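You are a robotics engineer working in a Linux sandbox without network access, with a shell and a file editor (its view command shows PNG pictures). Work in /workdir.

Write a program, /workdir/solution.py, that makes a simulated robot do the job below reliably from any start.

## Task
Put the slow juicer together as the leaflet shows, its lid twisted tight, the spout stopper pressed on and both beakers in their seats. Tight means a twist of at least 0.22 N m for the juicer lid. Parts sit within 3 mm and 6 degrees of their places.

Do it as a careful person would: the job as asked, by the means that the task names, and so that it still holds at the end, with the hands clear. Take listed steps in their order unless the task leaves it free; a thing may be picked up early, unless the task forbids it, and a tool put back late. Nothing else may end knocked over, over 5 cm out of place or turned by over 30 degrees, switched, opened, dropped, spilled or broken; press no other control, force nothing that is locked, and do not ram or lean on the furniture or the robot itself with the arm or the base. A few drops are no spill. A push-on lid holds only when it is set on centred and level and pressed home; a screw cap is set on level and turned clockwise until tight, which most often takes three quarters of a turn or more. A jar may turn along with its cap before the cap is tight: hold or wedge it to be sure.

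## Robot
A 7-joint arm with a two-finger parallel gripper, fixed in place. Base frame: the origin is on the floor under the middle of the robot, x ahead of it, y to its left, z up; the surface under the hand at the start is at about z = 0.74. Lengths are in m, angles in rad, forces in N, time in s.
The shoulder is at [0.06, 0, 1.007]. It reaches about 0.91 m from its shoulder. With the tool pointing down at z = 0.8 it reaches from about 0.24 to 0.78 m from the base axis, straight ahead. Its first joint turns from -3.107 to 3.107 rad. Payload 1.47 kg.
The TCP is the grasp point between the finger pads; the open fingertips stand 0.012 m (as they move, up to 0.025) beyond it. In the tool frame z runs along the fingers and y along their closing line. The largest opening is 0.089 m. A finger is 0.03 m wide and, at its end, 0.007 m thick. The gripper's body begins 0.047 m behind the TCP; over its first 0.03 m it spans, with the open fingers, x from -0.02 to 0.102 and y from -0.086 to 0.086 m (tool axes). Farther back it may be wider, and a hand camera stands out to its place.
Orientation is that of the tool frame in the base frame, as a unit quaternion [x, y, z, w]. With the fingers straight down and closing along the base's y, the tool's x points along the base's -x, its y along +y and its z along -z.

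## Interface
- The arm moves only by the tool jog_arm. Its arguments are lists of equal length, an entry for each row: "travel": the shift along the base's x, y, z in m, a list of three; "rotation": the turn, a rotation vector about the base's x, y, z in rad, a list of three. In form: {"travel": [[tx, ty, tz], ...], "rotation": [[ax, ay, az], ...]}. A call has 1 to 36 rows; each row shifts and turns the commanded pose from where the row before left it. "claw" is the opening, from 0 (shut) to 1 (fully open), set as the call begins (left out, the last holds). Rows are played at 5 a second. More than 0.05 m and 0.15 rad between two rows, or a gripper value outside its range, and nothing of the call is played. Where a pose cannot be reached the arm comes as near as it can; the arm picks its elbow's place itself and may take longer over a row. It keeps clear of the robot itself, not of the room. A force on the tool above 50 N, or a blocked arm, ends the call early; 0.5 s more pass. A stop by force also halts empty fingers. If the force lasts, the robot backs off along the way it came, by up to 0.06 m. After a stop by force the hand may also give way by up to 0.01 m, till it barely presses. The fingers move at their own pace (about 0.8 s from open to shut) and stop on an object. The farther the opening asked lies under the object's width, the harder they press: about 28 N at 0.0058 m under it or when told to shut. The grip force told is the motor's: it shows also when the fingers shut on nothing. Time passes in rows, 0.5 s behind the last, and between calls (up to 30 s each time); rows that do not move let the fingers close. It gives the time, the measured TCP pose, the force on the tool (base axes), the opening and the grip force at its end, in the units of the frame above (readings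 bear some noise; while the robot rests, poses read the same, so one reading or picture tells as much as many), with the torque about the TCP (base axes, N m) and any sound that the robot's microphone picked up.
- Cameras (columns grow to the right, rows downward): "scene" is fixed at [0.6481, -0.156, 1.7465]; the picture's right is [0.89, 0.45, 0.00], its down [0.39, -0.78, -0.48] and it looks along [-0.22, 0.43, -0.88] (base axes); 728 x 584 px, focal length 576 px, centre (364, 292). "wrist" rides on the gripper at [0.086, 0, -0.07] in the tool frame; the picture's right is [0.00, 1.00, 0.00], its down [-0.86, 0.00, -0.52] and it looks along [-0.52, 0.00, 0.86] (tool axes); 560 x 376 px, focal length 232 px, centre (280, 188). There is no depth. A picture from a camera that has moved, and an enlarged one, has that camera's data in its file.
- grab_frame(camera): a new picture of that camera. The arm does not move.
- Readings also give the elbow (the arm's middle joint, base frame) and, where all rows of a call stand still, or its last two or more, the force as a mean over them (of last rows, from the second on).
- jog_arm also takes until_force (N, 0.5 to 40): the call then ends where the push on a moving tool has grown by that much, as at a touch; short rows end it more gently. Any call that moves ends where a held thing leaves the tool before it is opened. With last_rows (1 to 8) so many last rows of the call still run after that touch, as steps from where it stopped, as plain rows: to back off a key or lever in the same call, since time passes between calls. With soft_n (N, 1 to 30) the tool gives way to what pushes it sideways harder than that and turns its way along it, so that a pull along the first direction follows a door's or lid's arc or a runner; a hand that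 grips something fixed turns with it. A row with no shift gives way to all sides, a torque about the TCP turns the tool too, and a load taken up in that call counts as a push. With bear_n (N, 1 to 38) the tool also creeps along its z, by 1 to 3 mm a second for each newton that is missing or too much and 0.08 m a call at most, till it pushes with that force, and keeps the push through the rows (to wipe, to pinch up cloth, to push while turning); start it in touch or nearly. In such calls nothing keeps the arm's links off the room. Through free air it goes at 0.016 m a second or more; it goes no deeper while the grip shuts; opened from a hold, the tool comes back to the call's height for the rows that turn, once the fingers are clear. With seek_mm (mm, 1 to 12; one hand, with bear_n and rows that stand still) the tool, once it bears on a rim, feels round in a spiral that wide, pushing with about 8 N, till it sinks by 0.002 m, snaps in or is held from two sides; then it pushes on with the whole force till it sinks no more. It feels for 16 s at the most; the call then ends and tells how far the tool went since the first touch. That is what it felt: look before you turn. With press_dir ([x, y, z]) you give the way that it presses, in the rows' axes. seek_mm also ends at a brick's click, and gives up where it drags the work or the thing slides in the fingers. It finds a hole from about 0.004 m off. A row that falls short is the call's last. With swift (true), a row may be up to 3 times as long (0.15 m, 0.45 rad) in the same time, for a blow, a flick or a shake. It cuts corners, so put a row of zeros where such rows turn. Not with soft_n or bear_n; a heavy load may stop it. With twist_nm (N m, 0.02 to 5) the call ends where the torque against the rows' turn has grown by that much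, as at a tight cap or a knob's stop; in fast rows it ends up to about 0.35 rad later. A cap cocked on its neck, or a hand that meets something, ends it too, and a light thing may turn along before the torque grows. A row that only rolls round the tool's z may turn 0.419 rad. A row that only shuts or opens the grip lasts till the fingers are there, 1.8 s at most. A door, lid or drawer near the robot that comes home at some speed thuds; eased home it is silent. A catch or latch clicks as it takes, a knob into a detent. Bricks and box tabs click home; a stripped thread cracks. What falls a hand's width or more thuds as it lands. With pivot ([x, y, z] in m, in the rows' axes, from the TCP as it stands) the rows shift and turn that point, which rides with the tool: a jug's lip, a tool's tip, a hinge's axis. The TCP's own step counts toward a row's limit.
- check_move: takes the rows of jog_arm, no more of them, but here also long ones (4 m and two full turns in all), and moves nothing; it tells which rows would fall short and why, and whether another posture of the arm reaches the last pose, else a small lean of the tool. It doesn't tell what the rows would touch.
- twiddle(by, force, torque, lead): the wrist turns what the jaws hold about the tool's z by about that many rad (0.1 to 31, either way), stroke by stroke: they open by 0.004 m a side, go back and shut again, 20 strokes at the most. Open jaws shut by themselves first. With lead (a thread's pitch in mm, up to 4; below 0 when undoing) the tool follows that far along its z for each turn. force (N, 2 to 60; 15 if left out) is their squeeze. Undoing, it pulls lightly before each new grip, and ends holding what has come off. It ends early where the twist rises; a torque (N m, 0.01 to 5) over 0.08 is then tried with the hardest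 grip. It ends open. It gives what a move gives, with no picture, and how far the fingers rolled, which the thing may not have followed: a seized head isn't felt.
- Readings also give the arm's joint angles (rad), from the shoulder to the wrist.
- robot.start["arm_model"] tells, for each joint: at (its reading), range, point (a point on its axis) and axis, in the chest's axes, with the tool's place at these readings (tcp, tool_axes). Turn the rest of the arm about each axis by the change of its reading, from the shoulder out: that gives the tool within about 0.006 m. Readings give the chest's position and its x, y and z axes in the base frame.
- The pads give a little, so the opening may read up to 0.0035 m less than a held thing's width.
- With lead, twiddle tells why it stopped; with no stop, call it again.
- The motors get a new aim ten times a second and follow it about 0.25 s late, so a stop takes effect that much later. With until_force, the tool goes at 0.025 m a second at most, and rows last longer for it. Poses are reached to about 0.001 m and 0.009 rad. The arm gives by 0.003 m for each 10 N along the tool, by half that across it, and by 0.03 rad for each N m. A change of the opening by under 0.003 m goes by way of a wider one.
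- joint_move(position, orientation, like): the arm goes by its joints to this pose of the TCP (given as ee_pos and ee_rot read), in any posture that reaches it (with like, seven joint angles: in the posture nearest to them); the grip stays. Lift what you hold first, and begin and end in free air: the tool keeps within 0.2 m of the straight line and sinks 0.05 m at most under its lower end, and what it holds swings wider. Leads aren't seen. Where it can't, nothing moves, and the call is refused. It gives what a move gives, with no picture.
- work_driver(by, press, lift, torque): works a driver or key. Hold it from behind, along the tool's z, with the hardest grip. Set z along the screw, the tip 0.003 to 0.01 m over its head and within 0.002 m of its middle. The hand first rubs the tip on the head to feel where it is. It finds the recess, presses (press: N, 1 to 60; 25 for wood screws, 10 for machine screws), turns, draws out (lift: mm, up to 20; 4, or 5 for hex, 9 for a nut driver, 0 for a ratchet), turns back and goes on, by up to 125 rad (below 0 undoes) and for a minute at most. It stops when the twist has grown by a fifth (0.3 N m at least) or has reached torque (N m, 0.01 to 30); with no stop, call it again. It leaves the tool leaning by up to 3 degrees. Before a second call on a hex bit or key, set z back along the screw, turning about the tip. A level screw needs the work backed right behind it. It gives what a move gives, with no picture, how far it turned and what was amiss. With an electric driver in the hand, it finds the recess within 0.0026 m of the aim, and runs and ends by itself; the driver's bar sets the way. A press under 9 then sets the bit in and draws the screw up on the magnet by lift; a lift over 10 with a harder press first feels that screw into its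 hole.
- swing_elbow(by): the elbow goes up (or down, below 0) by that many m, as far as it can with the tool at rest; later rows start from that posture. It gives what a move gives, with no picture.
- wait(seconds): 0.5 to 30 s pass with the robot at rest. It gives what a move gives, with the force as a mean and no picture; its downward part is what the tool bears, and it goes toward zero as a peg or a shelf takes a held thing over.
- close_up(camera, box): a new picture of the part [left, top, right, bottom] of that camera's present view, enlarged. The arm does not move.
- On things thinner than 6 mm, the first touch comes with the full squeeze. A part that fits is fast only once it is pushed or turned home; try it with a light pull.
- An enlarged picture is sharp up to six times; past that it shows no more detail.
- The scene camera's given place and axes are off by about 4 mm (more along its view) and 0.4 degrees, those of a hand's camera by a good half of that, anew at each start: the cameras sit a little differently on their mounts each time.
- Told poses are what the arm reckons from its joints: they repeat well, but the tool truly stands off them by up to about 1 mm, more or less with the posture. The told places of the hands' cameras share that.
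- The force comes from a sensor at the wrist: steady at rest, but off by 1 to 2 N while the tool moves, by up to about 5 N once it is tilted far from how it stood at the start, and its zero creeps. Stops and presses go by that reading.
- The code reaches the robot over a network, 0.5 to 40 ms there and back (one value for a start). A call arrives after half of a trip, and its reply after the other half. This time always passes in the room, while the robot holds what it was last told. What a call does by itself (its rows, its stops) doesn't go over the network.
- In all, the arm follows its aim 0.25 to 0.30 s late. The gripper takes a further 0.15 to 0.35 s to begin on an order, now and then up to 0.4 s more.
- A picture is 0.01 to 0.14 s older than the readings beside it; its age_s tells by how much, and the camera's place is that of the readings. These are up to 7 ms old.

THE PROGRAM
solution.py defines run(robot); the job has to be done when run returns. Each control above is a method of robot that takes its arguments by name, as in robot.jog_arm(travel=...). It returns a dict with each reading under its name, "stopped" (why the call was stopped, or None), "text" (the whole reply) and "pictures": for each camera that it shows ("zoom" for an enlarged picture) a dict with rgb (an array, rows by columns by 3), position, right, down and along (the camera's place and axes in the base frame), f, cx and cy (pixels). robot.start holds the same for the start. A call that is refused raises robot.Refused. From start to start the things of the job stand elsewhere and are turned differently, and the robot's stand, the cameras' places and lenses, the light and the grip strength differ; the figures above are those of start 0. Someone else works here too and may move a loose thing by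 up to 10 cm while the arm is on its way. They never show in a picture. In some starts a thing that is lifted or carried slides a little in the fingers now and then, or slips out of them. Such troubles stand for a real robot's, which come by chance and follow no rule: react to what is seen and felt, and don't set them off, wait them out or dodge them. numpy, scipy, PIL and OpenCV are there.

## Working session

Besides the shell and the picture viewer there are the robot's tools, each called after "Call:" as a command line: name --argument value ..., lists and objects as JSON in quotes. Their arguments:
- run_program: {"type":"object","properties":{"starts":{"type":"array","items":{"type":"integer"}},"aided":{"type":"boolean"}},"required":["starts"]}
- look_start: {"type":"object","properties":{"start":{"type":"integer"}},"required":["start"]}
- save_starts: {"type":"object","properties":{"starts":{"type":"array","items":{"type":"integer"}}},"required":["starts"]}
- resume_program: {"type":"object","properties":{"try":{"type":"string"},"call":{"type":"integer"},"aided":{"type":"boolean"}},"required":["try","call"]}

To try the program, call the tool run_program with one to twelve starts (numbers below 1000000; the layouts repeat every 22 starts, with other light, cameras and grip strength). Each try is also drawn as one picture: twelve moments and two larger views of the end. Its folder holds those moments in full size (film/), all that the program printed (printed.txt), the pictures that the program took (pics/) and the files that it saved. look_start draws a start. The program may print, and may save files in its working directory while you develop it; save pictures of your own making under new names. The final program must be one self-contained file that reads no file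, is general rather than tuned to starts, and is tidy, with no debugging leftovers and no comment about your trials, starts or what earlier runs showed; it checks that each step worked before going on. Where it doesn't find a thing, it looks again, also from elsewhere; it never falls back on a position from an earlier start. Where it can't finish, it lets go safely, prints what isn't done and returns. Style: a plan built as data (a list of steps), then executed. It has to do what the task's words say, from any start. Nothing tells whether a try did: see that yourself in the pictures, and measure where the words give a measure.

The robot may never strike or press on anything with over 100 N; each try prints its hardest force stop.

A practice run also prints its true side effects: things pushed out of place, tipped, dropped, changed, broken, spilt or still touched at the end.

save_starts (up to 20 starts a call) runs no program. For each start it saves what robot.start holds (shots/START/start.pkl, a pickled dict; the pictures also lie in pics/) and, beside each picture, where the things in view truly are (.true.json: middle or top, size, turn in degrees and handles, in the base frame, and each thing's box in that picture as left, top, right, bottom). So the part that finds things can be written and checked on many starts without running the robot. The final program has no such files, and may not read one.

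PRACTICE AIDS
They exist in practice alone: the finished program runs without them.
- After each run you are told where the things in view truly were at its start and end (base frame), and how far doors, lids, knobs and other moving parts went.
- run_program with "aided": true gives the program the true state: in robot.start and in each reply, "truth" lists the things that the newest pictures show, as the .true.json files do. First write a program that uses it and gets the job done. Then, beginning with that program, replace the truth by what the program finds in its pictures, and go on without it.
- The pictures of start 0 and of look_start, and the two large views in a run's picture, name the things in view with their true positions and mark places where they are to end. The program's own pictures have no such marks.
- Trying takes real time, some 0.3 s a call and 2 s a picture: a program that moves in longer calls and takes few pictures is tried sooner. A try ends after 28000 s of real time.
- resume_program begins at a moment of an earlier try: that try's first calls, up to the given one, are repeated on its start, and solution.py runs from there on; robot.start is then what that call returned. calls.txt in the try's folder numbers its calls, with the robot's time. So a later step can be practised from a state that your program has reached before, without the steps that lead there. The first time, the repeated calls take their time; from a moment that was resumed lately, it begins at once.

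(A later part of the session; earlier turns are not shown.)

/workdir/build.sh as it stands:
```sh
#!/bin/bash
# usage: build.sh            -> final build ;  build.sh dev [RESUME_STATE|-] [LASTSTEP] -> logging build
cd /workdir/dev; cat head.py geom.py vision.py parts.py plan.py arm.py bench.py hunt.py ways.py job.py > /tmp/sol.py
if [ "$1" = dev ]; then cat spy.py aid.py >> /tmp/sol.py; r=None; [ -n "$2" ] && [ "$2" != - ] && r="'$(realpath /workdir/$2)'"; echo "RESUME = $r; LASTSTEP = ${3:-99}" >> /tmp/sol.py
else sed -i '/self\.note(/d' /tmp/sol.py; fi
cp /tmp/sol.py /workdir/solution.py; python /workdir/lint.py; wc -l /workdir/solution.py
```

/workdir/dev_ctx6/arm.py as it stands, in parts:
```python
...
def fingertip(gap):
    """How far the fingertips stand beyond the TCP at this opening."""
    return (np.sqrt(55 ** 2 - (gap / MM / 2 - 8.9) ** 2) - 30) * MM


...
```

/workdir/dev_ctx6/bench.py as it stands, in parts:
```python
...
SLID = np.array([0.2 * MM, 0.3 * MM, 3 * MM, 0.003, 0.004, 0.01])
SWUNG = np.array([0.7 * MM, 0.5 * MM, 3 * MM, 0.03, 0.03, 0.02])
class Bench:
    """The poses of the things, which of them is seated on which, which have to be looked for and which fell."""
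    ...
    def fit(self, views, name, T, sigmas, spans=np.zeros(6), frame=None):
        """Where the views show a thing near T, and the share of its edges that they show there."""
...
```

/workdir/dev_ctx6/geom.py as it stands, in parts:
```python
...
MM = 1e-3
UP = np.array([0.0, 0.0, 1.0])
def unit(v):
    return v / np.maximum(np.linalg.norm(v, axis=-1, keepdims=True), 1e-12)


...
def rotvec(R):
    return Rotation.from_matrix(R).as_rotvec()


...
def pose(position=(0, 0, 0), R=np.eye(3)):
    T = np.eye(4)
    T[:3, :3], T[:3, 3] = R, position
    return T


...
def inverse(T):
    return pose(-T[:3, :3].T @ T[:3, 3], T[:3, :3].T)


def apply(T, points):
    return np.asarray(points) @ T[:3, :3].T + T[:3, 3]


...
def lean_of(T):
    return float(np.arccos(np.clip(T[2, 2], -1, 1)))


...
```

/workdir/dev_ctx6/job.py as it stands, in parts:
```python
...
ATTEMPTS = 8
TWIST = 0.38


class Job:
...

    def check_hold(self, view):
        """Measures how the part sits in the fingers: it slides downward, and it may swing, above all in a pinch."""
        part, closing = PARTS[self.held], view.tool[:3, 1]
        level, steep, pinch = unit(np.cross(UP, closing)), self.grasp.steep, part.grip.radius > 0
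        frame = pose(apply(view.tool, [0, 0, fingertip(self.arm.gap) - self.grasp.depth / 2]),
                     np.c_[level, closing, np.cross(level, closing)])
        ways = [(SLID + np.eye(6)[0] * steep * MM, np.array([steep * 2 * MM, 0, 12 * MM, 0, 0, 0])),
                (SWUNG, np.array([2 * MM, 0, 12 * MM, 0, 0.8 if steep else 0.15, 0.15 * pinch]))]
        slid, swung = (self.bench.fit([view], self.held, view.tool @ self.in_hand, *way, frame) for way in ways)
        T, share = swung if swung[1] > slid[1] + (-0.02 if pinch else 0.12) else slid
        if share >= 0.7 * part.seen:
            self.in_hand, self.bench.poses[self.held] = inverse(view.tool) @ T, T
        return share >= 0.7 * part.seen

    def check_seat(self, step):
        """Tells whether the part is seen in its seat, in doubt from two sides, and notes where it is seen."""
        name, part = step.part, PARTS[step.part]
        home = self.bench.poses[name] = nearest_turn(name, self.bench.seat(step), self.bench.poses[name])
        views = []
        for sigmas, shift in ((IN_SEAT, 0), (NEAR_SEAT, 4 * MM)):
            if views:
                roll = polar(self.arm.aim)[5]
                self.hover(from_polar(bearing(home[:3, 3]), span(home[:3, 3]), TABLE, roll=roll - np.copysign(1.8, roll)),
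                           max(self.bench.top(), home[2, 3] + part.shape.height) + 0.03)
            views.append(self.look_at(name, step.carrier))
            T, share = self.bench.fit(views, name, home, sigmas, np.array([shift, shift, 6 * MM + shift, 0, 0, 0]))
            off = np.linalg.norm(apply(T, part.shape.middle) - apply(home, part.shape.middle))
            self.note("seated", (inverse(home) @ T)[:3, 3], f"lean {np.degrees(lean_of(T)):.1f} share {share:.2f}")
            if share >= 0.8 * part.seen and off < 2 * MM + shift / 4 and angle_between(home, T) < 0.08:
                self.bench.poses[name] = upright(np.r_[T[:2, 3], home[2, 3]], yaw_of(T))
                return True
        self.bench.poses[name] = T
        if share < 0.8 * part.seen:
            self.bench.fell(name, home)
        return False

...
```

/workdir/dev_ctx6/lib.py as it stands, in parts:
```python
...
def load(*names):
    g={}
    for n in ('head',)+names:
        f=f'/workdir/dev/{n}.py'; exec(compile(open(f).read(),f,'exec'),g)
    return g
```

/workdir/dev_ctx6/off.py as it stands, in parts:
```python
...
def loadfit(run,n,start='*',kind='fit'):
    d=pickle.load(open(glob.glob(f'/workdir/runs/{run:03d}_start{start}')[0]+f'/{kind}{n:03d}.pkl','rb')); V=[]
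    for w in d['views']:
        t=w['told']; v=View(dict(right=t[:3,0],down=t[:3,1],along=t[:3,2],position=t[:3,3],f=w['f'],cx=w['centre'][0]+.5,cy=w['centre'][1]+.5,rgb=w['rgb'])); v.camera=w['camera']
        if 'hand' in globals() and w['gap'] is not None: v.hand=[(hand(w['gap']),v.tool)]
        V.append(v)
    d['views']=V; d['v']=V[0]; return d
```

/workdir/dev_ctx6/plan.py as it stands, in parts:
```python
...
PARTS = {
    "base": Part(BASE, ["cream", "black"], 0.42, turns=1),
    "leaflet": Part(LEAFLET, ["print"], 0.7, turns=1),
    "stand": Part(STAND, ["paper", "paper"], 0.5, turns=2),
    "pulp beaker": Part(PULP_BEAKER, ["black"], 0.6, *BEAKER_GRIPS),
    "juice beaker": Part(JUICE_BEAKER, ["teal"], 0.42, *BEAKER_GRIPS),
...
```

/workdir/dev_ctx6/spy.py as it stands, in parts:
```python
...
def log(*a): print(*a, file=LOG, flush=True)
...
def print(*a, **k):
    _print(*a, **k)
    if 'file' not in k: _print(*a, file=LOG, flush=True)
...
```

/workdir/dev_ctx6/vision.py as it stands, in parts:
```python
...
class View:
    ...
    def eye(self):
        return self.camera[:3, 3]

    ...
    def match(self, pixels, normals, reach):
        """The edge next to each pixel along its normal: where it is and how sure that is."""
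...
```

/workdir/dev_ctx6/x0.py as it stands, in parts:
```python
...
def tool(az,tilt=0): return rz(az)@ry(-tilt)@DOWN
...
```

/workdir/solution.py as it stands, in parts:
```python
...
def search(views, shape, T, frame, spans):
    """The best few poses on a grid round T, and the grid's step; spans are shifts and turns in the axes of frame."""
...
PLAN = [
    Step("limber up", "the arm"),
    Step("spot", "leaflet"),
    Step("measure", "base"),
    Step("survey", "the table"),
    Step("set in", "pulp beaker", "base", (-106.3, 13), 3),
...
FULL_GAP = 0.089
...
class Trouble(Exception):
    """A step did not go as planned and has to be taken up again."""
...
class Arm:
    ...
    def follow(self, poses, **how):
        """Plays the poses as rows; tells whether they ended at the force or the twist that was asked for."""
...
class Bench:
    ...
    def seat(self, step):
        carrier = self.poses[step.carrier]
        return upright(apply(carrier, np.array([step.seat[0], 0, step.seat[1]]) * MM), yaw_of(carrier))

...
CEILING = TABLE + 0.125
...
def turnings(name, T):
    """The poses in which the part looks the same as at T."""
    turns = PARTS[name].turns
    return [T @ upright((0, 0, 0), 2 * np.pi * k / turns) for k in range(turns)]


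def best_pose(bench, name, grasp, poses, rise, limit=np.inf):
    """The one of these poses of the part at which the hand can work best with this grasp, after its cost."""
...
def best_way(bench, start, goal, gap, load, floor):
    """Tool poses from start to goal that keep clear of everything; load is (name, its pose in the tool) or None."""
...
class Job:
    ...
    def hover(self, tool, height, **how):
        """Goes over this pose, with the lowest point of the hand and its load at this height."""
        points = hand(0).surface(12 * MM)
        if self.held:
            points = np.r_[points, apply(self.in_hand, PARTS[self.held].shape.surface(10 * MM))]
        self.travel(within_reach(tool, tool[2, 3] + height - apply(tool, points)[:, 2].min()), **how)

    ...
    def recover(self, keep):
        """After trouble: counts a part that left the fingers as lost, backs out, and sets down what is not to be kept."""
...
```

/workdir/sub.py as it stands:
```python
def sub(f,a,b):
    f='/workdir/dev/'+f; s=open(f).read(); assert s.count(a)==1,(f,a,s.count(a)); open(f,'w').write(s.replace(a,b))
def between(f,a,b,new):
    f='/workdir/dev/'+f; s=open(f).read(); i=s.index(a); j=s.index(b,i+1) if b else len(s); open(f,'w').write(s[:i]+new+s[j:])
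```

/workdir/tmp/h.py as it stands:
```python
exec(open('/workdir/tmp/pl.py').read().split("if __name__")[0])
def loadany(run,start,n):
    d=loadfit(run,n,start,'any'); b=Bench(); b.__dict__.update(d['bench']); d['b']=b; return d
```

```bash
cd /workdir && sed -i "s#'dev/#'#g" tmp/e1.py && PYTHONPATH=. python tmp/e1.py && cat > tmp/hb.py <<'EOF'
exec(open('/workdir/tmp/h.py').read())
L=pickle.load(open('/workdir/tmp/hb.pkl','rb'))
def old(b,views,name,T,frame):
    slid,swung=(b.fit(views,name,T,*w,frame) for w in [(SLID,np.array([0,0,12*MM,0,0,0])),(SWUNG,np.array([2*MM,0,12*MM,0,.15,.15]))])
    return swung if swung[1]>slid[1]-0.02 else slid
def two(b,views,name,T,frame):
    A=old(b,views,name,T,frame)
    top=pose(apply(A[0],[0,0,PARTS[name].shape.height]),frame[:3,:3])
    B=b.fit(views,name,A[0],np.array([2*MM,2*MM,2*MM,.03,.03,.02*(name=='bowl')]),np.array([6*MM,3*MM,5*MM,0,0,0]),top)
    return B
def wide(b,views,name,T,frame):
    slid,swung=(b.fit(views,name,T,*w,frame) for w in [(SLID,np.array([0,0,12*MM,0,0,0])),(SWUNG,np.array([0,0,12*MM,0.06,.15,.15]))])
    return swung if swung[1]>slid[1]-0.02 else slid
def wide2(b,views,name,T,frame):
    A=b.fit(views,name,T,SWUNG,np.array([2*MM,0,12*MM,0,.15,.15]),frame)
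    B=b.fit(views,name,T,SWUNG,np.array([0,1*MM,10*MM,0.06,0,.15]),frame)
    return max(A,B,key=itemgetter(1))
if __name__=='__main__':
  fs=[globals()[k] for k in sys.argv[2:]]
  for name,r,n,s in L:
    if name!=sys.argv[1]: continue
    d=loadfit(r,n,s); b=Bench(); b.poses=d['poses']; b.lost=set(); e=d['truth'].get(name)
    if not e: continue
    out=[]
    er=lambda T:(apply(T,PARTS[name].shape.middle)-e['centre'])*1e3
    for f in fs:
        t=time.time(); T,sh=f(b,d['views'],name,d['T'],d['frame']); x=er(T)
        out.append(f"{sh:.2f} {np.hypot(*x[:2]):4.1f} {x[2]:4.1f} {np.degrees(lean_of(T)):.1f} |")
    x=er(d['T']); print(f"{r}_{s}_{n}".ljust(10),f"{np.hypot(*x[:2]):4.1f} {x[2]:4.1f} t{e['tilt']} |",*out,f'{time.time()-t:.1f}s')
EOF
python tmp/hb.py hopper old two wide wide2
```

```text
16_7_119    0.7  1.2 t1 | 0.69  1.4  0.7 1.2 | 0.69  1.5  0.7 1.2 | 0.69  1.4  0.7 1.2 | 0.69  1.4  0.7 1.2 | 0.6s
17_0_137    2.5  2.0 t3 | 0.39  2.4  1.7 0.8 | 0.62  1.8 -0.8 1.3 | 0.68  0.9  0.5 3.2 | 0.76  0.6  0.7 2.9 | 0.7s
17_11_127   2.1 -0.0 t1 | 0.53  3.4 -2.0 1.0 | 0.64  0.7 -0.4 0.7 | 0.49  1.5 -0.9 1.0 | 0.66  1.3  0.1 1.0 | 0.7s
17_12_118   0.5  0.4 t1 | 0.61  0.3 -0.4 0.9 | 0.77  1.4  0.1 1.0 | 0.73  1.5  0.3 1.3 | 0.76  1.9  0.4 1.1 | 0.6s
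17_13_123   1.1  1.3 t2 | 0.59  2.5 -0.3 1.7 | 0.69  2.7  1.3 1.7 | 0.61  2.0  0.4 1.9 | 0.70  2.8  1.4 1.7 | 0.6s
17_5_117    1.0  0.9 t2 | 0.53  3.0 -1.7 1.0 | 0.77  0.6  0.1 1.6 | 0.67  0.2  0.0 2.0 | 0.80  1.1  0.4 1.8 | 0.7s
17_8_120    1.2  1.4 t1 | 0.52  3.2 -1.3 1.4 | 0.60  0.2  0.1 1.2 | 0.56  2.0 -1.5 1.9 | 0.67  1.2  0.9 1.7 | 0.7s
17_9_120    1.1  1.2 t2 | 0.59  3.1 -1.3 1.6 | 0.81  0.9  0.6 1.7 | 0.71  0.9  0.8 2.2 | 0.78  1.0  0.8 1.8 | 0.6s
21_15_143   1.4  1.0 t1 | 0.58  3.9 -1.7 0.9 | 0.84  1.4  0.3 1.5 | 0.58  3.9 -1.7 0.9 | 0.84  1.3  0.3 1.6 | 0.7s
21_23_147   1.5  1.0 t1 | 0.65  1.6  0.3 0.9 | 0.75  0.8  0.7 1.1 | 0.76  0.7  0.8 1.2 | 0.76  0.7  0.8 1.1 | 0.7s
21_24_157   2.0  1.3 t3 | 0.47  8.2 -4.8 0.2 | 0.55  2.0 -2.4 0.4 | 0.51  1.2  0.9 4.1 | 0.66  0.7  0.2 3.1 | 0.6s
21_25_153   1.2  1.0 t2 | 0.43  4.3 -2.0 0.6 | 0.68  1.2 -0.7 1.7 | 0.70  0.5  0.1 2.9 | 0.73  0.8 -0.3 1.9 | 0.6s
21_26_141   0.6  0.7 t1 | 0.65  1.2 -0.7 1.4 | 0.75  1.7  0.6 1.6 | 0.72  1.7  0.6 1.8 | 0.74  2.4  0.9 1.5 | 0.7s
21_27_141   1.1  0.8 t1 | 0.62  1.3 -0.8 1.0 | 0.82  1.5  0.4 1.4 | 0.67  1.8  0.6 1.8 | 0.82  1.5  0.4 1.4 | 0.7s
```

```bash
cd /workdir && python - <<'EOF'
s=open('tmp/hb.py').read()
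s=s.replace("if __name__",'''def full(b,views,name,T,frame):
    return b.fit(views,name,T,SWUNG,np.array([1.5*MM,1.5*MM,10*MM,0.06,.12,.12]),frame)
def chain(b,views,name,T,frame):
    A=b.fit(views,name,T,SWUNG,np.array([0,1*MM,12*MM,0.06,0,.15]),frame)
    return b.fit(views,name,A[0],SWUNG,np.array([2*MM,1*MM,1*MM,0.03,.15,.06]),frame)
def chain2(b,views,name,T,frame):
    A=wide2(b,views,name,T,frame)
    return b.fit(views,name,A[0],SWUNG,np.array([1*MM,1*MM,1*MM,0.03,.03,.03]),frame)
if __name__''')
s=s.replace('''{np.degrees(lean_of(T)):.1f} |")''','''{np.degrees(lean_of(T)):.1f} |"); dd=inverse(d['frame'])@T@inverse(d['T'])@d['frame']''').replace("f'{time.time()-t:.1f}s')","(dd[:3,3]*1e3).round(1),np.degrees(rotvec(dd[:3,:3])).round(1))")
open('tmp/hb.py','w').write(s)
EOF
(python tmp/hb.py hopper full chain chain2 > tmp/a.txt; python tmp/hb.py cage old full chain chain2 > tmp/b.txt) & python tmp/hb.py bowl old full chain chain2 > tmp/c.txt; wait; cat tmp/a.txt tmp/b.txt tmp/c.txt
```

```text
16_7_119    0.7  1.2 t1 | 0.69  1.4  0.7 1.2 | 0.69  1.5  0.6 1.2 | 0.69  1.5  0.6 1.2 | [-0.2  0.2 -0.5] [-1.1 -0.2 -0.3]
17_0_137    2.5  2.0 t3 | 0.65  1.4  0.2 3.0 | 0.74  0.5  0.8 3.0 | 0.74  0.5  0.8 3.0 | [ 0.1  1.1 -1.8] [-2.9 -0.2 -1.1]
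17_11_127   2.1 -0.0 t1 | 0.63  1.9  0.3 0.7 | 0.66  1.2  0.1 1.0 | 0.66  1.2  0.1 1.0 | [ 0.  -1.1 -2. ] [ 1.1 -0.1 -0.1]
17_12_118   0.5  0.4 t1 | 0.66  1.1 -0.7 0.7 | 0.78  2.2  0.6 1.2 | 0.79  2.1  0.5 1.2 | [-1.1 -0.8 -2. ] [ 1.3  1.4 -1.5]
17_13_123   1.1  1.3 t2 | 0.62  3.3  1.5 1.1 | 0.69  2.7  1.3 1.6 | 0.69  2.7  1.3 1.6 | [-0.2  1.  -1.9] [-1.2 -0.1  1.2]
17_5_117    1.0  0.9 t2 | 0.64  0.8 -0.2 0.8 | 0.80  0.9  0.3 1.7 | 0.80  0.9  0.3 1.7 | [-0.1 -0.9 -1.2] [ 1.5 -0.1  0.2]
17_8_120    1.2  1.4 t1 | 0.50  1.4  1.2 2.7 | 0.65  0.9  0.6 1.5 | 0.65  0.9  0.6 1.5 | [-0.4 -1.1 -1.1] [ 1.3 -0.1 -0.6]
17_9_120    1.1  1.2 t2 | 0.63  3.0 -1.2 1.8 | 0.79  0.9  0.7 1.8 | 0.79  0.9  0.7 1.8 | [-0.   0.9 -1.2] [-1.4  0.   1.4]
21_15_143   1.4  1.0 t1 | 0.79  1.6  0.5 1.5 | 0.84  1.4  0.3 1.6 | 0.84  1.4  0.3 1.6 | [-0.  -1.4 -1.5] [1.3 0.1 0.1]
21_23_147   1.5  1.0 t1 | 0.65  1.6  0.3 0.9 | 0.77  0.6  0.8 1.1 | 0.77  0.6  0.8 1.1 | [ 0.   0.5 -1.1] [-1.1  0.2 -0.1]
21_24_157   2.0  1.3 t3 | 0.53  0.7 -0.4 3.1 | 0.72  0.3 -0.2 2.7 | 0.72  0.3 -0.2 2.7 | [ 1.3  1.  -1. ] [-2.5 -1.3 -1.1]
21_25_153   1.2  1.0 t2 | 0.72  0.6  0.0 3.0 | 0.71  0.8 -0.4 1.9 | 0.71  0.8 -0.4 1.9 | [ 0.  -1.  -0.4] [ 1.5 -0.5  1.2]
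21_26_141   0.6  0.7 t1 | 0.64  0.8 -0.5 1.5 | 0.77  2.0  0.8 1.5 | 0.77  2.0  0.8 1.5 | [-0.  -0.7 -1.6] [ 1.1  0.5 -1.3]
21_27_141   1.1  0.8 t1 | 0.67  1.1 -0.2 0.3 | 0.83  1.6  0.4 1.4 | 0.83  1.6  0.4 1.4 | [ 0.1  0.9 -1.3] [-1.3  0.1  0.2]
16_3_99     0.6 -0.4 t0 | 0.68  0.3 -0.1 0.2 | 0.68  0.3 -0.1 0.2 | 0.68  0.3 -0.1 0.2 | 0.68  0.3 -0.1 0.2 | [-0.3 -0.2 -0.2] [-0.1 -0.2  0.7]
16_7_89     0.4 -0.7 t0 | 0.59  1.1 -0.4 0.3 | 0.59  1.1 -0.4 0.3 | 0.61  1.3 -0.6 0.4 | 0.61  1.3 -0.6 0.4 | [-0.1  0.1  0.1] [ 0.3 -0.  -1.3]
17_0_108    1.2 -0.3 t0 | 0.66  1.3 -0.2 0.2 | 0.66  1.3 -0.2 0.2 | 0.66  1.4 -0.3 0.2 | 0.66  1.4 -0.3 0.2 | [-0.3 -0.   0. ] [-0.  -0.1 -0.7]
17_1_106    8.6 10.9 t7 | 0.27  2.2  2.0 2.0 | 0.46  2.0  1.2 4.9 | 0.62  0.3  0.3 6.8 | 0.59  0.6  0.8 6.5 | [-0.2  0.2  6.9] [ 4.8 -4.2  7.7]
17_11_97    1.6 -1.4 t1 | 0.62  0.6 -0.6 1.4 | 0.63  0.6 -0.6 1.3 | 0.61  0.7 -0.4 1.5 | 0.61  0.7 -0.4 1.5 | [0.  0.7 0.2] [ 1.5 -0.2 -1. ]
17_12_89    1.7  0.5 t0 | 0.69  0.9  0.4 0.4 | 0.71  0.9  0.5 0.3 | 0.69  0.9  0.5 0.4 | 0.69  0.9  0.5 0.4 | [-0.2  0.4 -0.1] [-0.2 -0.5 -0.4]
17_13_94    0.8 -0.2 t1 | 0.62  1.7  0.1 0.5 | 0.62  1.7  0.1 0.5 | 0.61  1.9  0.1 0.5 | 0.61  1.9  0.1 0.5 | [-0.4 -0.1 -0.1] [ 0.2 -0.1 -0.8]
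17_2_94     1.9 -1.5 t2 | 0.70  0.7  0.0 1.4 | 0.72  0.6 -0.2 1.6 | 0.74  0.7  0.1 1.7 | 0.74  0.7  0.1 1.7 | [-0.  -0.5 -0.1] [-1.9 -0.4 -2.1]
17_5_88     1.1  1.7 t1 | 0.67  0.3  0.6 0.7 | 0.67  0.3  0.6 0.7 | 0.64  0.1  0.3 0.6 | 0.64  0.1  0.3 0.6 | [-0.5  0.   1.3] [-0.   0.4 -1. ]
17_6_104    1.7  3.7 t0 | 0.69  0.7  0.6 0.3 | 0.70  0.7  0.7 0.3 | 0.70  0.7  0.5 0.2 | 0.70  0.7  0.5 0.2 | [ 0.1 -0.2  2.9] [-0.4 -0.1  1.4]
17_8_88     2.0 -0.4 t1 | 0.60  0.6  0.1 0.4 | 0.61  0.5  0.0 0.4 | 0.60  0.6  0.1 0.4 | 0.60  0.6  0.1 0.4 | [ 0.  -0.  -0.2] [ 0.4  0.2 -2.1]
17_9_91     0.0 -0.6 t0 | 0.72  0.1 -0.6 0.3 | 0.72  0.1 -0.6 0.3 | 0.72  0.1 -0.6 0.3 | 0.72  0.1 -0.6 0.3 | [-0.  -0.1  0.2] [-0.2 -0.1  0.1]
21_15_106   0.5 -0.0 t0 | 0.67  0.5 -0.2 0.1 | 0.67  0.5 -0.2 0.1 | 0.67  0.5 -0.3 0.1 | 0.67  0.5 -0.3 0.1 | [-0.4  0.   0.1] [ 0.2 -0.1  0.8]
21_23_110   1.3 -0.2 t1 | 0.69  1.3  0.0 0.8 | 0.69  1.3  0.0 0.8 | 0.65  1.3  0.1 0.8 | 0.65  1.3  0.1 0.8 | [-0.2 -0.3  0.5] [-0.9 -0.4  0.4]
21_24_117   0.3 -1.9 t2 | 0.75  0.9 -0.1 1.7 | 0.75  1.1 -0.4 1.8 | 0.75  1.1 -0.3 1.8 | 0.75  1.1 -0.3 1.8 | [ 0.1 -0.2 -0.1] [ 2.  -0.1  0.2]
21_25_110   0.6  0.3 t0 | 0.72  0.6  0.5 0.4 | 0.72  0.6  0.5 0.4 | 0.70  0.7  0.3 0.4 | 0.70  0.7  0.3 0.4 | [-0.2  0.3  0.1] [-0.2 -0.2  0.4]
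21_26_104   1.9 -0.5 t1 | 0.71  1.1 -0.0 0.9 | 0.71  1.1 -0.0 0.9 | 0.70  1.1  0.1 0.9 | 0.70  1.1  0.1 0.9 | [ 0.1  0.3 -0.1] [ 0.6  0.2 -1.3]
21_27_104   1.0 -0.6 t0 | 0.71  0.3  0.1 0.6 | 0.71  0.3  0.1 0.6 | 0.68  0.4 -0.0 0.7 | 0.70  0.4  0.1 0.5 | [-0.4 -0.2 -0.4] [-0.5 -0.3  0.9]
16_19_75    2.7 -1.8 t0 | 0.54  1.7 -1.2 0.4 | 0.54  1.6 -1.1 0.2 | 0.54  1.7 -1.1 0.2 | 0.54  1.7 -1.1 0.3 | [-0.9  0.  -0.7] [ 0.   0.3 -4.2]
16_3_69     3.6 -0.5 t1 | 0.48  0.3  0.0 0.3 | 0.45  0.3 -0.0 0.3 | 0.50  0.4 -0.0 0.4 | 0.49  0.4  0.1 0.4 | [-0.7 -0.2 -0.5] [0.  0.4 3.8]
16_7_59     4.5  0.7 t4 | 0.40  1.5 -0.6 4.0 | 0.43  1.4 -0.5 3.8 | 0.41  1.0 -0.2 4.0 | 0.47  1.2 -0.1 3.7 | [ 0.1 -0.9  1. ] [0.1 3.7 6.9]
17_0_76     6.9 -0.7 t1 | 0.51  0.9 -0.9 0.1 | 0.49  0.9 -0.5 0.3 | 0.54  0.5 -0.5 0.5 | 0.54  0.5 -0.5 0.5 | [-0.8  1.   0.3] [ 0.5 -0.1 -6.5]
17_1_77     1.3 -0.0 t0 | 0.41  0.7 -0.1 0.3 | 0.41  0.7 -0.1 0.3 | 0.41  0.5 -0.2 0.3 | 0.41  0.5 -0.2 0.3 | [-0.4 -0.2 -0. ] [ 0.1 -0.1  0.4]
17_11_63    1.9 -0.3 t0 | 0.43  1.3 -0.5 0.4 | 0.37  1.2 -0.3 2.5 | 0.44  1.1 -0.4 0.4 | 0.44  1.2 -0.5 0.3 | [-0.4 -0.3  0. ] [ 0.1 -0.2  0.9]
17_12_60    2.6 -1.3 t1 | 0.53  2.2 -0.4 0.6 | 0.53  2.0 -0.1 0.4 | 0.52  2.0 -0.1 0.4 | 0.52  2.0 -0.1 0.4 | [-0.5 -0.1 -1.1] [-0.1  0.2  4.8]
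17_13_62    4.1  0.8 t3 | 0.50  1.7 -0.2 3.0 | 0.49  1.7 -0.3 2.9 | 0.51  1.6  0.3 3.5 | 0.50  1.6  0.1 3.2 | [-0.  -0.9  0.7] [0.2 3.  7.3]
17_2_65     1.6 -0.2 t1 | 0.50  0.8  0.2 0.6 | 0.51  0.8  0.2 0.5 | 0.53  0.9  0.3 0.7 | 0.53  0.9  0.3 0.7 | [-0.4 -0.4 -0.1] [-0.5  0.   1.9]
17_5_60     5.9 -1.5 t1 | 0.49  1.0 -0.8 0.1 | 0.51  0.8 -0.6 0.2 | 0.56  1.3 -0.6 0.5 | 0.55  1.1 -0.3 0.1 | [-0.7  1.3 -1. ] [ 0.2 -0.1 -6.8]
17_6_62     1.8  0.7 t3 | 0.47  1.4  0.4 3.1 | 0.41  1.7  0.4 0.7 | 0.48  1.2  0.5 3.1 | 0.47  1.3  0.4 3.1 | [ 2.4 -0.3  0.6] [-0.3  2.8  4.6]
17_6_72     1.7 -0.1 t0 | 0.47  1.3  0.0 0.1 | 0.48  1.3  0.0 0.1 | 0.50  1.3 -0.0 0.1 | 0.50  1.3 -0.0 0.1 | [ 0.4 -0.1 -0.2] [ 0.1 -0.1  2.2]
17_8_59     5.2 -1.6 t1 | 0.47  0.7 -0.7 0.5 | 0.48  0.7 -0.8 0.6 | 0.48  0.6 -0.7 0.5 | 0.49  0.6 -0.7 0.5 | [-0.4 -0.3 -0.4] [-0.6 -0.2  5.1]
17_9_63     1.3  0.2 t0 | 0.51  1.1  0.1 0.4 | 0.51  1.1  0.1 0.4 | 0.54  1.1  0.1 0.4 | 0.54  1.1  0.1 0.4 | [-0.3  0.3 -0.1] [-0.2  0.   0.2]
21_15_70    2.5 -0.6 t1 | 0.57  1.7 -0.1 0.5 | 0.56  1.6 -0.1 0.4 | 0.56  1.6 -0.0 0.5 | 0.56  1.6 -0.0 0.5 | [ 0.2  0.4 -0.4] [ 0.2  0.2 -4.4]
21_16_72    0.9  0.4 t0 | 0.52  0.8  0.1 0.3 | 0.52  0.8  0.1 0.3 | 0.52  0.8  0.2 0.3 | 0.52  0.8  0.2 0.3 | [ 0.3 -0.   0.1] [0.2 0.1 0.1]
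21_22_78    4.1 -0.4 t0 | 0.52  0.8  0.0 0.2 | 0.51  0.7 -0.3 0.5 | 0.55  0.9 -0.0 0.3 | 0.55  1.1 -0.0 0.4 | [-0.7  0.6  0.1] [ 0.5  0.2 -3.6]
21_23_70    2.2  0.4 t0 | 0.47  2.0 -0.0 0.2 | 0.46  2.1  0.2 0.5 | 0.47  2.1  0.0 0.2 | 0.47  2.0  0.0 0.2 | [-0.4 -0.4  0.1] [ 0.3 -0.1  0.8]
21_24_74    1.8 -0.5 t1 | 0.53  0.7  0.3 0.4 | 0.51  0.7  0.4 0.4 | 0.54  0.7  0.4 0.3 | 0.54  0.7  0.4 0.3 | [-0.4 -0.1 -0.5] [-0.4  0.   2.1]
21_25_66    3.0 -0.7 t1 | 0.48  0.7  0.4 0.3 | 0.38  0.7  2.5 1.7 | 0.48  0.7  0.2 0.4 | 0.48  0.7  0.2 0.3 | [-0.7 -0.  -0.9] [-0.   0.5  3. ]
21_26_66    0.5  0.3 t0 | 0.49  0.4  0.4 0.1 | 0.49  0.4  0.4 0.1 | 0.51  0.4  0.5 0.2 | 0.50  0.4  0.5 0.1 | [ 0.3 -0.1 -0.3] [ 0.2 -0.1 -0.4]
21_27_66    5.6 -0.1 t0 | 0.52  1.2 -0.0 0.4 | 0.52  0.9  0.3 0.3 | 0.55  0.8  0.1 0.3 | 0.56  0.8  0.1 0.3 | [-0.4  1.  -0. ] [ 0.3 -0.1 -6.7]
```

```bash
cd /workdir && cat > tmp/e2.py <<'EOF'
from sub import *
between('job.py','    def check_hold(','    def check_seat(','''    def check_hold(self, view):
        """Measures how the part sits in the fingers: it slides downward, and it may swing, above all in a pinch."""
        closing, steep, T = view.tool[:3, 1], self.grasp.steep, view.tool @ self.in_hand
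        level = unit(np.cross(UP, closing))
        frame = pose(apply(view.tool, [0, 0, fingertip(self.arm.gap) - self.grasp.depth / 2]),
                     np.c_[level, closing, np.cross(level, closing)])

        def fit(start, sigmas, shifts, turns):
            return self.bench.fit([view], self.held, start, sigmas, np.r_[np.multiply(shifts, MM), turns], frame)

        if self.grasp.width < PINCH:
            searches = [((2, 0, 12), (0, 0.8, 0.15)), ((0, 1, 12), (0.06, 0, 0.15)), ((2, 1, 1), (0.03, 0.15, 0.06))]
            for shifts, turns in searches[not steep:]:
                T, share = fit(T, SWUNG, shifts, turns)
        else:
            slid = fit(T, SLID + np.eye(6)[0] * steep * MM, (2 * steep, 0, 12), (0, 0, 0))
            swung = fit(T, SWUNG, (2, 0, 12), (0, 0.8 if steep else 0.15, 0))
            T, share = swung if swung[1] > slid[1] + 0.12 else slid
        seen = share >= 0.7 * PARTS[self.held].seen
        if seen:
            self.in_hand, self.bench.poses[self.held] = inverse(view.tool) @ T, T
        return seen

''')
sub('job.py','TWIST = 0.38\n','TWIST = 0.38\nPINCH = 12 * MM\n')
EOF
PYTHONPATH=. python tmp/e2.py; ./build.sh dev
python - <<'EOF'
import glob,re
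for f in sorted(glob.glob('/workdir/runs/0[12]*_start*/log.txt')):
    L=open(f).read().split('\n'); step=''; grab=None
    for i,l in enumerate(L):
        if l.startswith('=='): step=' '.join(l.split()[1:5])
        m=re.match(r'  #(\d+) \w+ t=([\d.]+) n=(\d+) (.*?)\[([-\d., ]+)\]',l)
        if m and 'claw=0.00' in l: grab=(float(m[2]),m[5],int(m[1]))
        if m and ('left the tool' in l or 'held thing' in l):
            print(f.split('/')[-2],step,'dt %.1f'%(float(m[2])-grab[0]),'calls',int(m[1])-grab[2],'n',m[3],m[4],'from',grab[1],'at',m[5],'thud' in l)
EOF
```

```text
1882 /workdir/solution.py
013_start4 12 set in hopper dt 3.7 calls 2 n 21   from -2.6, 529.1, 783.8 at -2.9, 528.8, 1063.1 True
016_start3 3 set in pulp dt 4.8 calls 2 n 24   from 750.8, -6.8, 812.5 at 703.7, 217.3, 988.1 True
016_start3 12 set in auger dt 2.9 calls 2 n 4   from 473.8, 465.3, 973.4 at 474.1, 465.2, 1045.9 False
017_start0 6 set in bowl dt 2.1 calls 2 n 21   from 297.2, 740.2, 796.1 at 296.9, 740.1, 839.6 False
017_start0 10 set in cage dt 2.6 calls 2 n 13   from 651.5, 302.7, 817.8 at 651.0, 302.8, 862.6 False
017_start1 10 set in cage dt 10.8 calls 5 n 12   from 748.6, 286.7, 820.5 at 215.7, 590.3, 992.7 True
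017_start13 10 set in cage dt 2.5 calls 2 n 18   from 694.5, 292.6, 819.6 at 694.5, 292.2, 864.7 False
017_start2 12 set in auger dt 5.4 calls 2 n 20   from 700.6, -73.6, 834.3 at 647.9, 191.4, 1062.0 True
017_start5 15 set in hopper dt 51.7 calls 22 n 19   from 46.1, 589.0, 784.1 at 537.6, 92.8, 981.9 True
017_start6 11 set in basket dt 3.8 calls 2 n 14   from 622.1, 215.6, 824.1 at 621.6, 217.9, 1030.6 False
019_start16 3 set in pulp dt 12.0 calls 5 n 7 until_force=8  from 785.9, -51.8, 811.7 at 522.0, 326.1, 924.5 True
019_start4 8 set in gate dt 55.8 calls 26 n 6   from 259.4, 642.5, 770.6 at 221.4, 600.0, 907.9 False
021_start16 11 set in cage dt 6.0 calls 2 n 20   from 685.1, 247.9, 819.5 at 336.9, 392.7, 1054.2 True
021_start24 10 set in ring dt 4.2 calls 2 n 21   from 631.5, 161.7, 769.2 at 626.3, 181.1, 964.5 False
021_start24 13 set in auger dt 4.6 calls 2 n 22   from 700.0, -73.4, 834.7 at 684.0, 48.8, 1062.2 True
```

```bash
cd /workdir && cat > dev/drop.py <<'EOF'

# practice harness: lets parts fall on purpose so that the recovery can be tested
_fetch = Job.fetch
def _dropfetch(self, step):
    _fetch(self, step)
    if step.part not in DROPS: return
    share = DROPS.pop(step.part); rng = LAST['rng']; name = step.part
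    _, home = best_pose(self.bench, name, self.grasp._replace(pose=inverse(self.in_hand)), turnings(name, self.bench.seat(step)), step.entry * MM)
    def travel(goal, floor=CEILING, **how):
        way = best_way(self.bench, self.arm.aim, goal, self.arm.gap, (self.held, self.in_hand), floor)
        k = int(np.clip(share * len(way) - 2, 1, len(way) - 1))
        self.arm.follow(way[:k]); log('DROPPED', name, k, 'of', len(way))
        self.arm.follow(way[k:k + 5], claw=min(1, (self.grasp.opening + 0.004) / FULL_GAP))
    self.travel = travel
    try: self.hover(home @ inverse(self.in_hand), self.bench.top() + 0.025)
    finally: del self.travel
    self.grasp = self.grasp._replace(width=0.2)
    raise Trouble('dropped on purpose')
Job.fetch = _dropfetch
_carry2 = carry_out
def carry_out(job, step, errors):
    ok = _carry2(job, step, errors)
    if not ok and step.part in ('pulp beaker', 'sieve', 'stopper', 'gate', 'ring', 'cage', 'auger'):
        print('GAVE UP', step.part)
        try: job.recover(False)
        except errors: return False
        return True
    return ok
_run2 = run
def run(robot):
    rng = LAST['rng'] = np.random.default_rng([SEED, int(np.asarray(robot.start['pictures']['scene']['rgb'], int).sum())])
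    names = [s.part for s in PLAN if s.action in ('set in', 'press on')]
    DROPS.update({str(n): round(rng.uniform(*SHARE), 2) for n in rng.choice(ONLY or names, COUNT, replace=False)})
    log('DROPS', DROPS)
    _run2(robot)
DROPS = {}
EOF
./build.sh dev; cat dev/drop.py >> solution.py; echo "SEED=1; SHARE=(0.2,1.15); COUNT=4; ONLY=None" >> solution.py; python -c "import ast;ast.parse(open('solution.py').read())"
```

```text
1882 /workdir/solution.py
```

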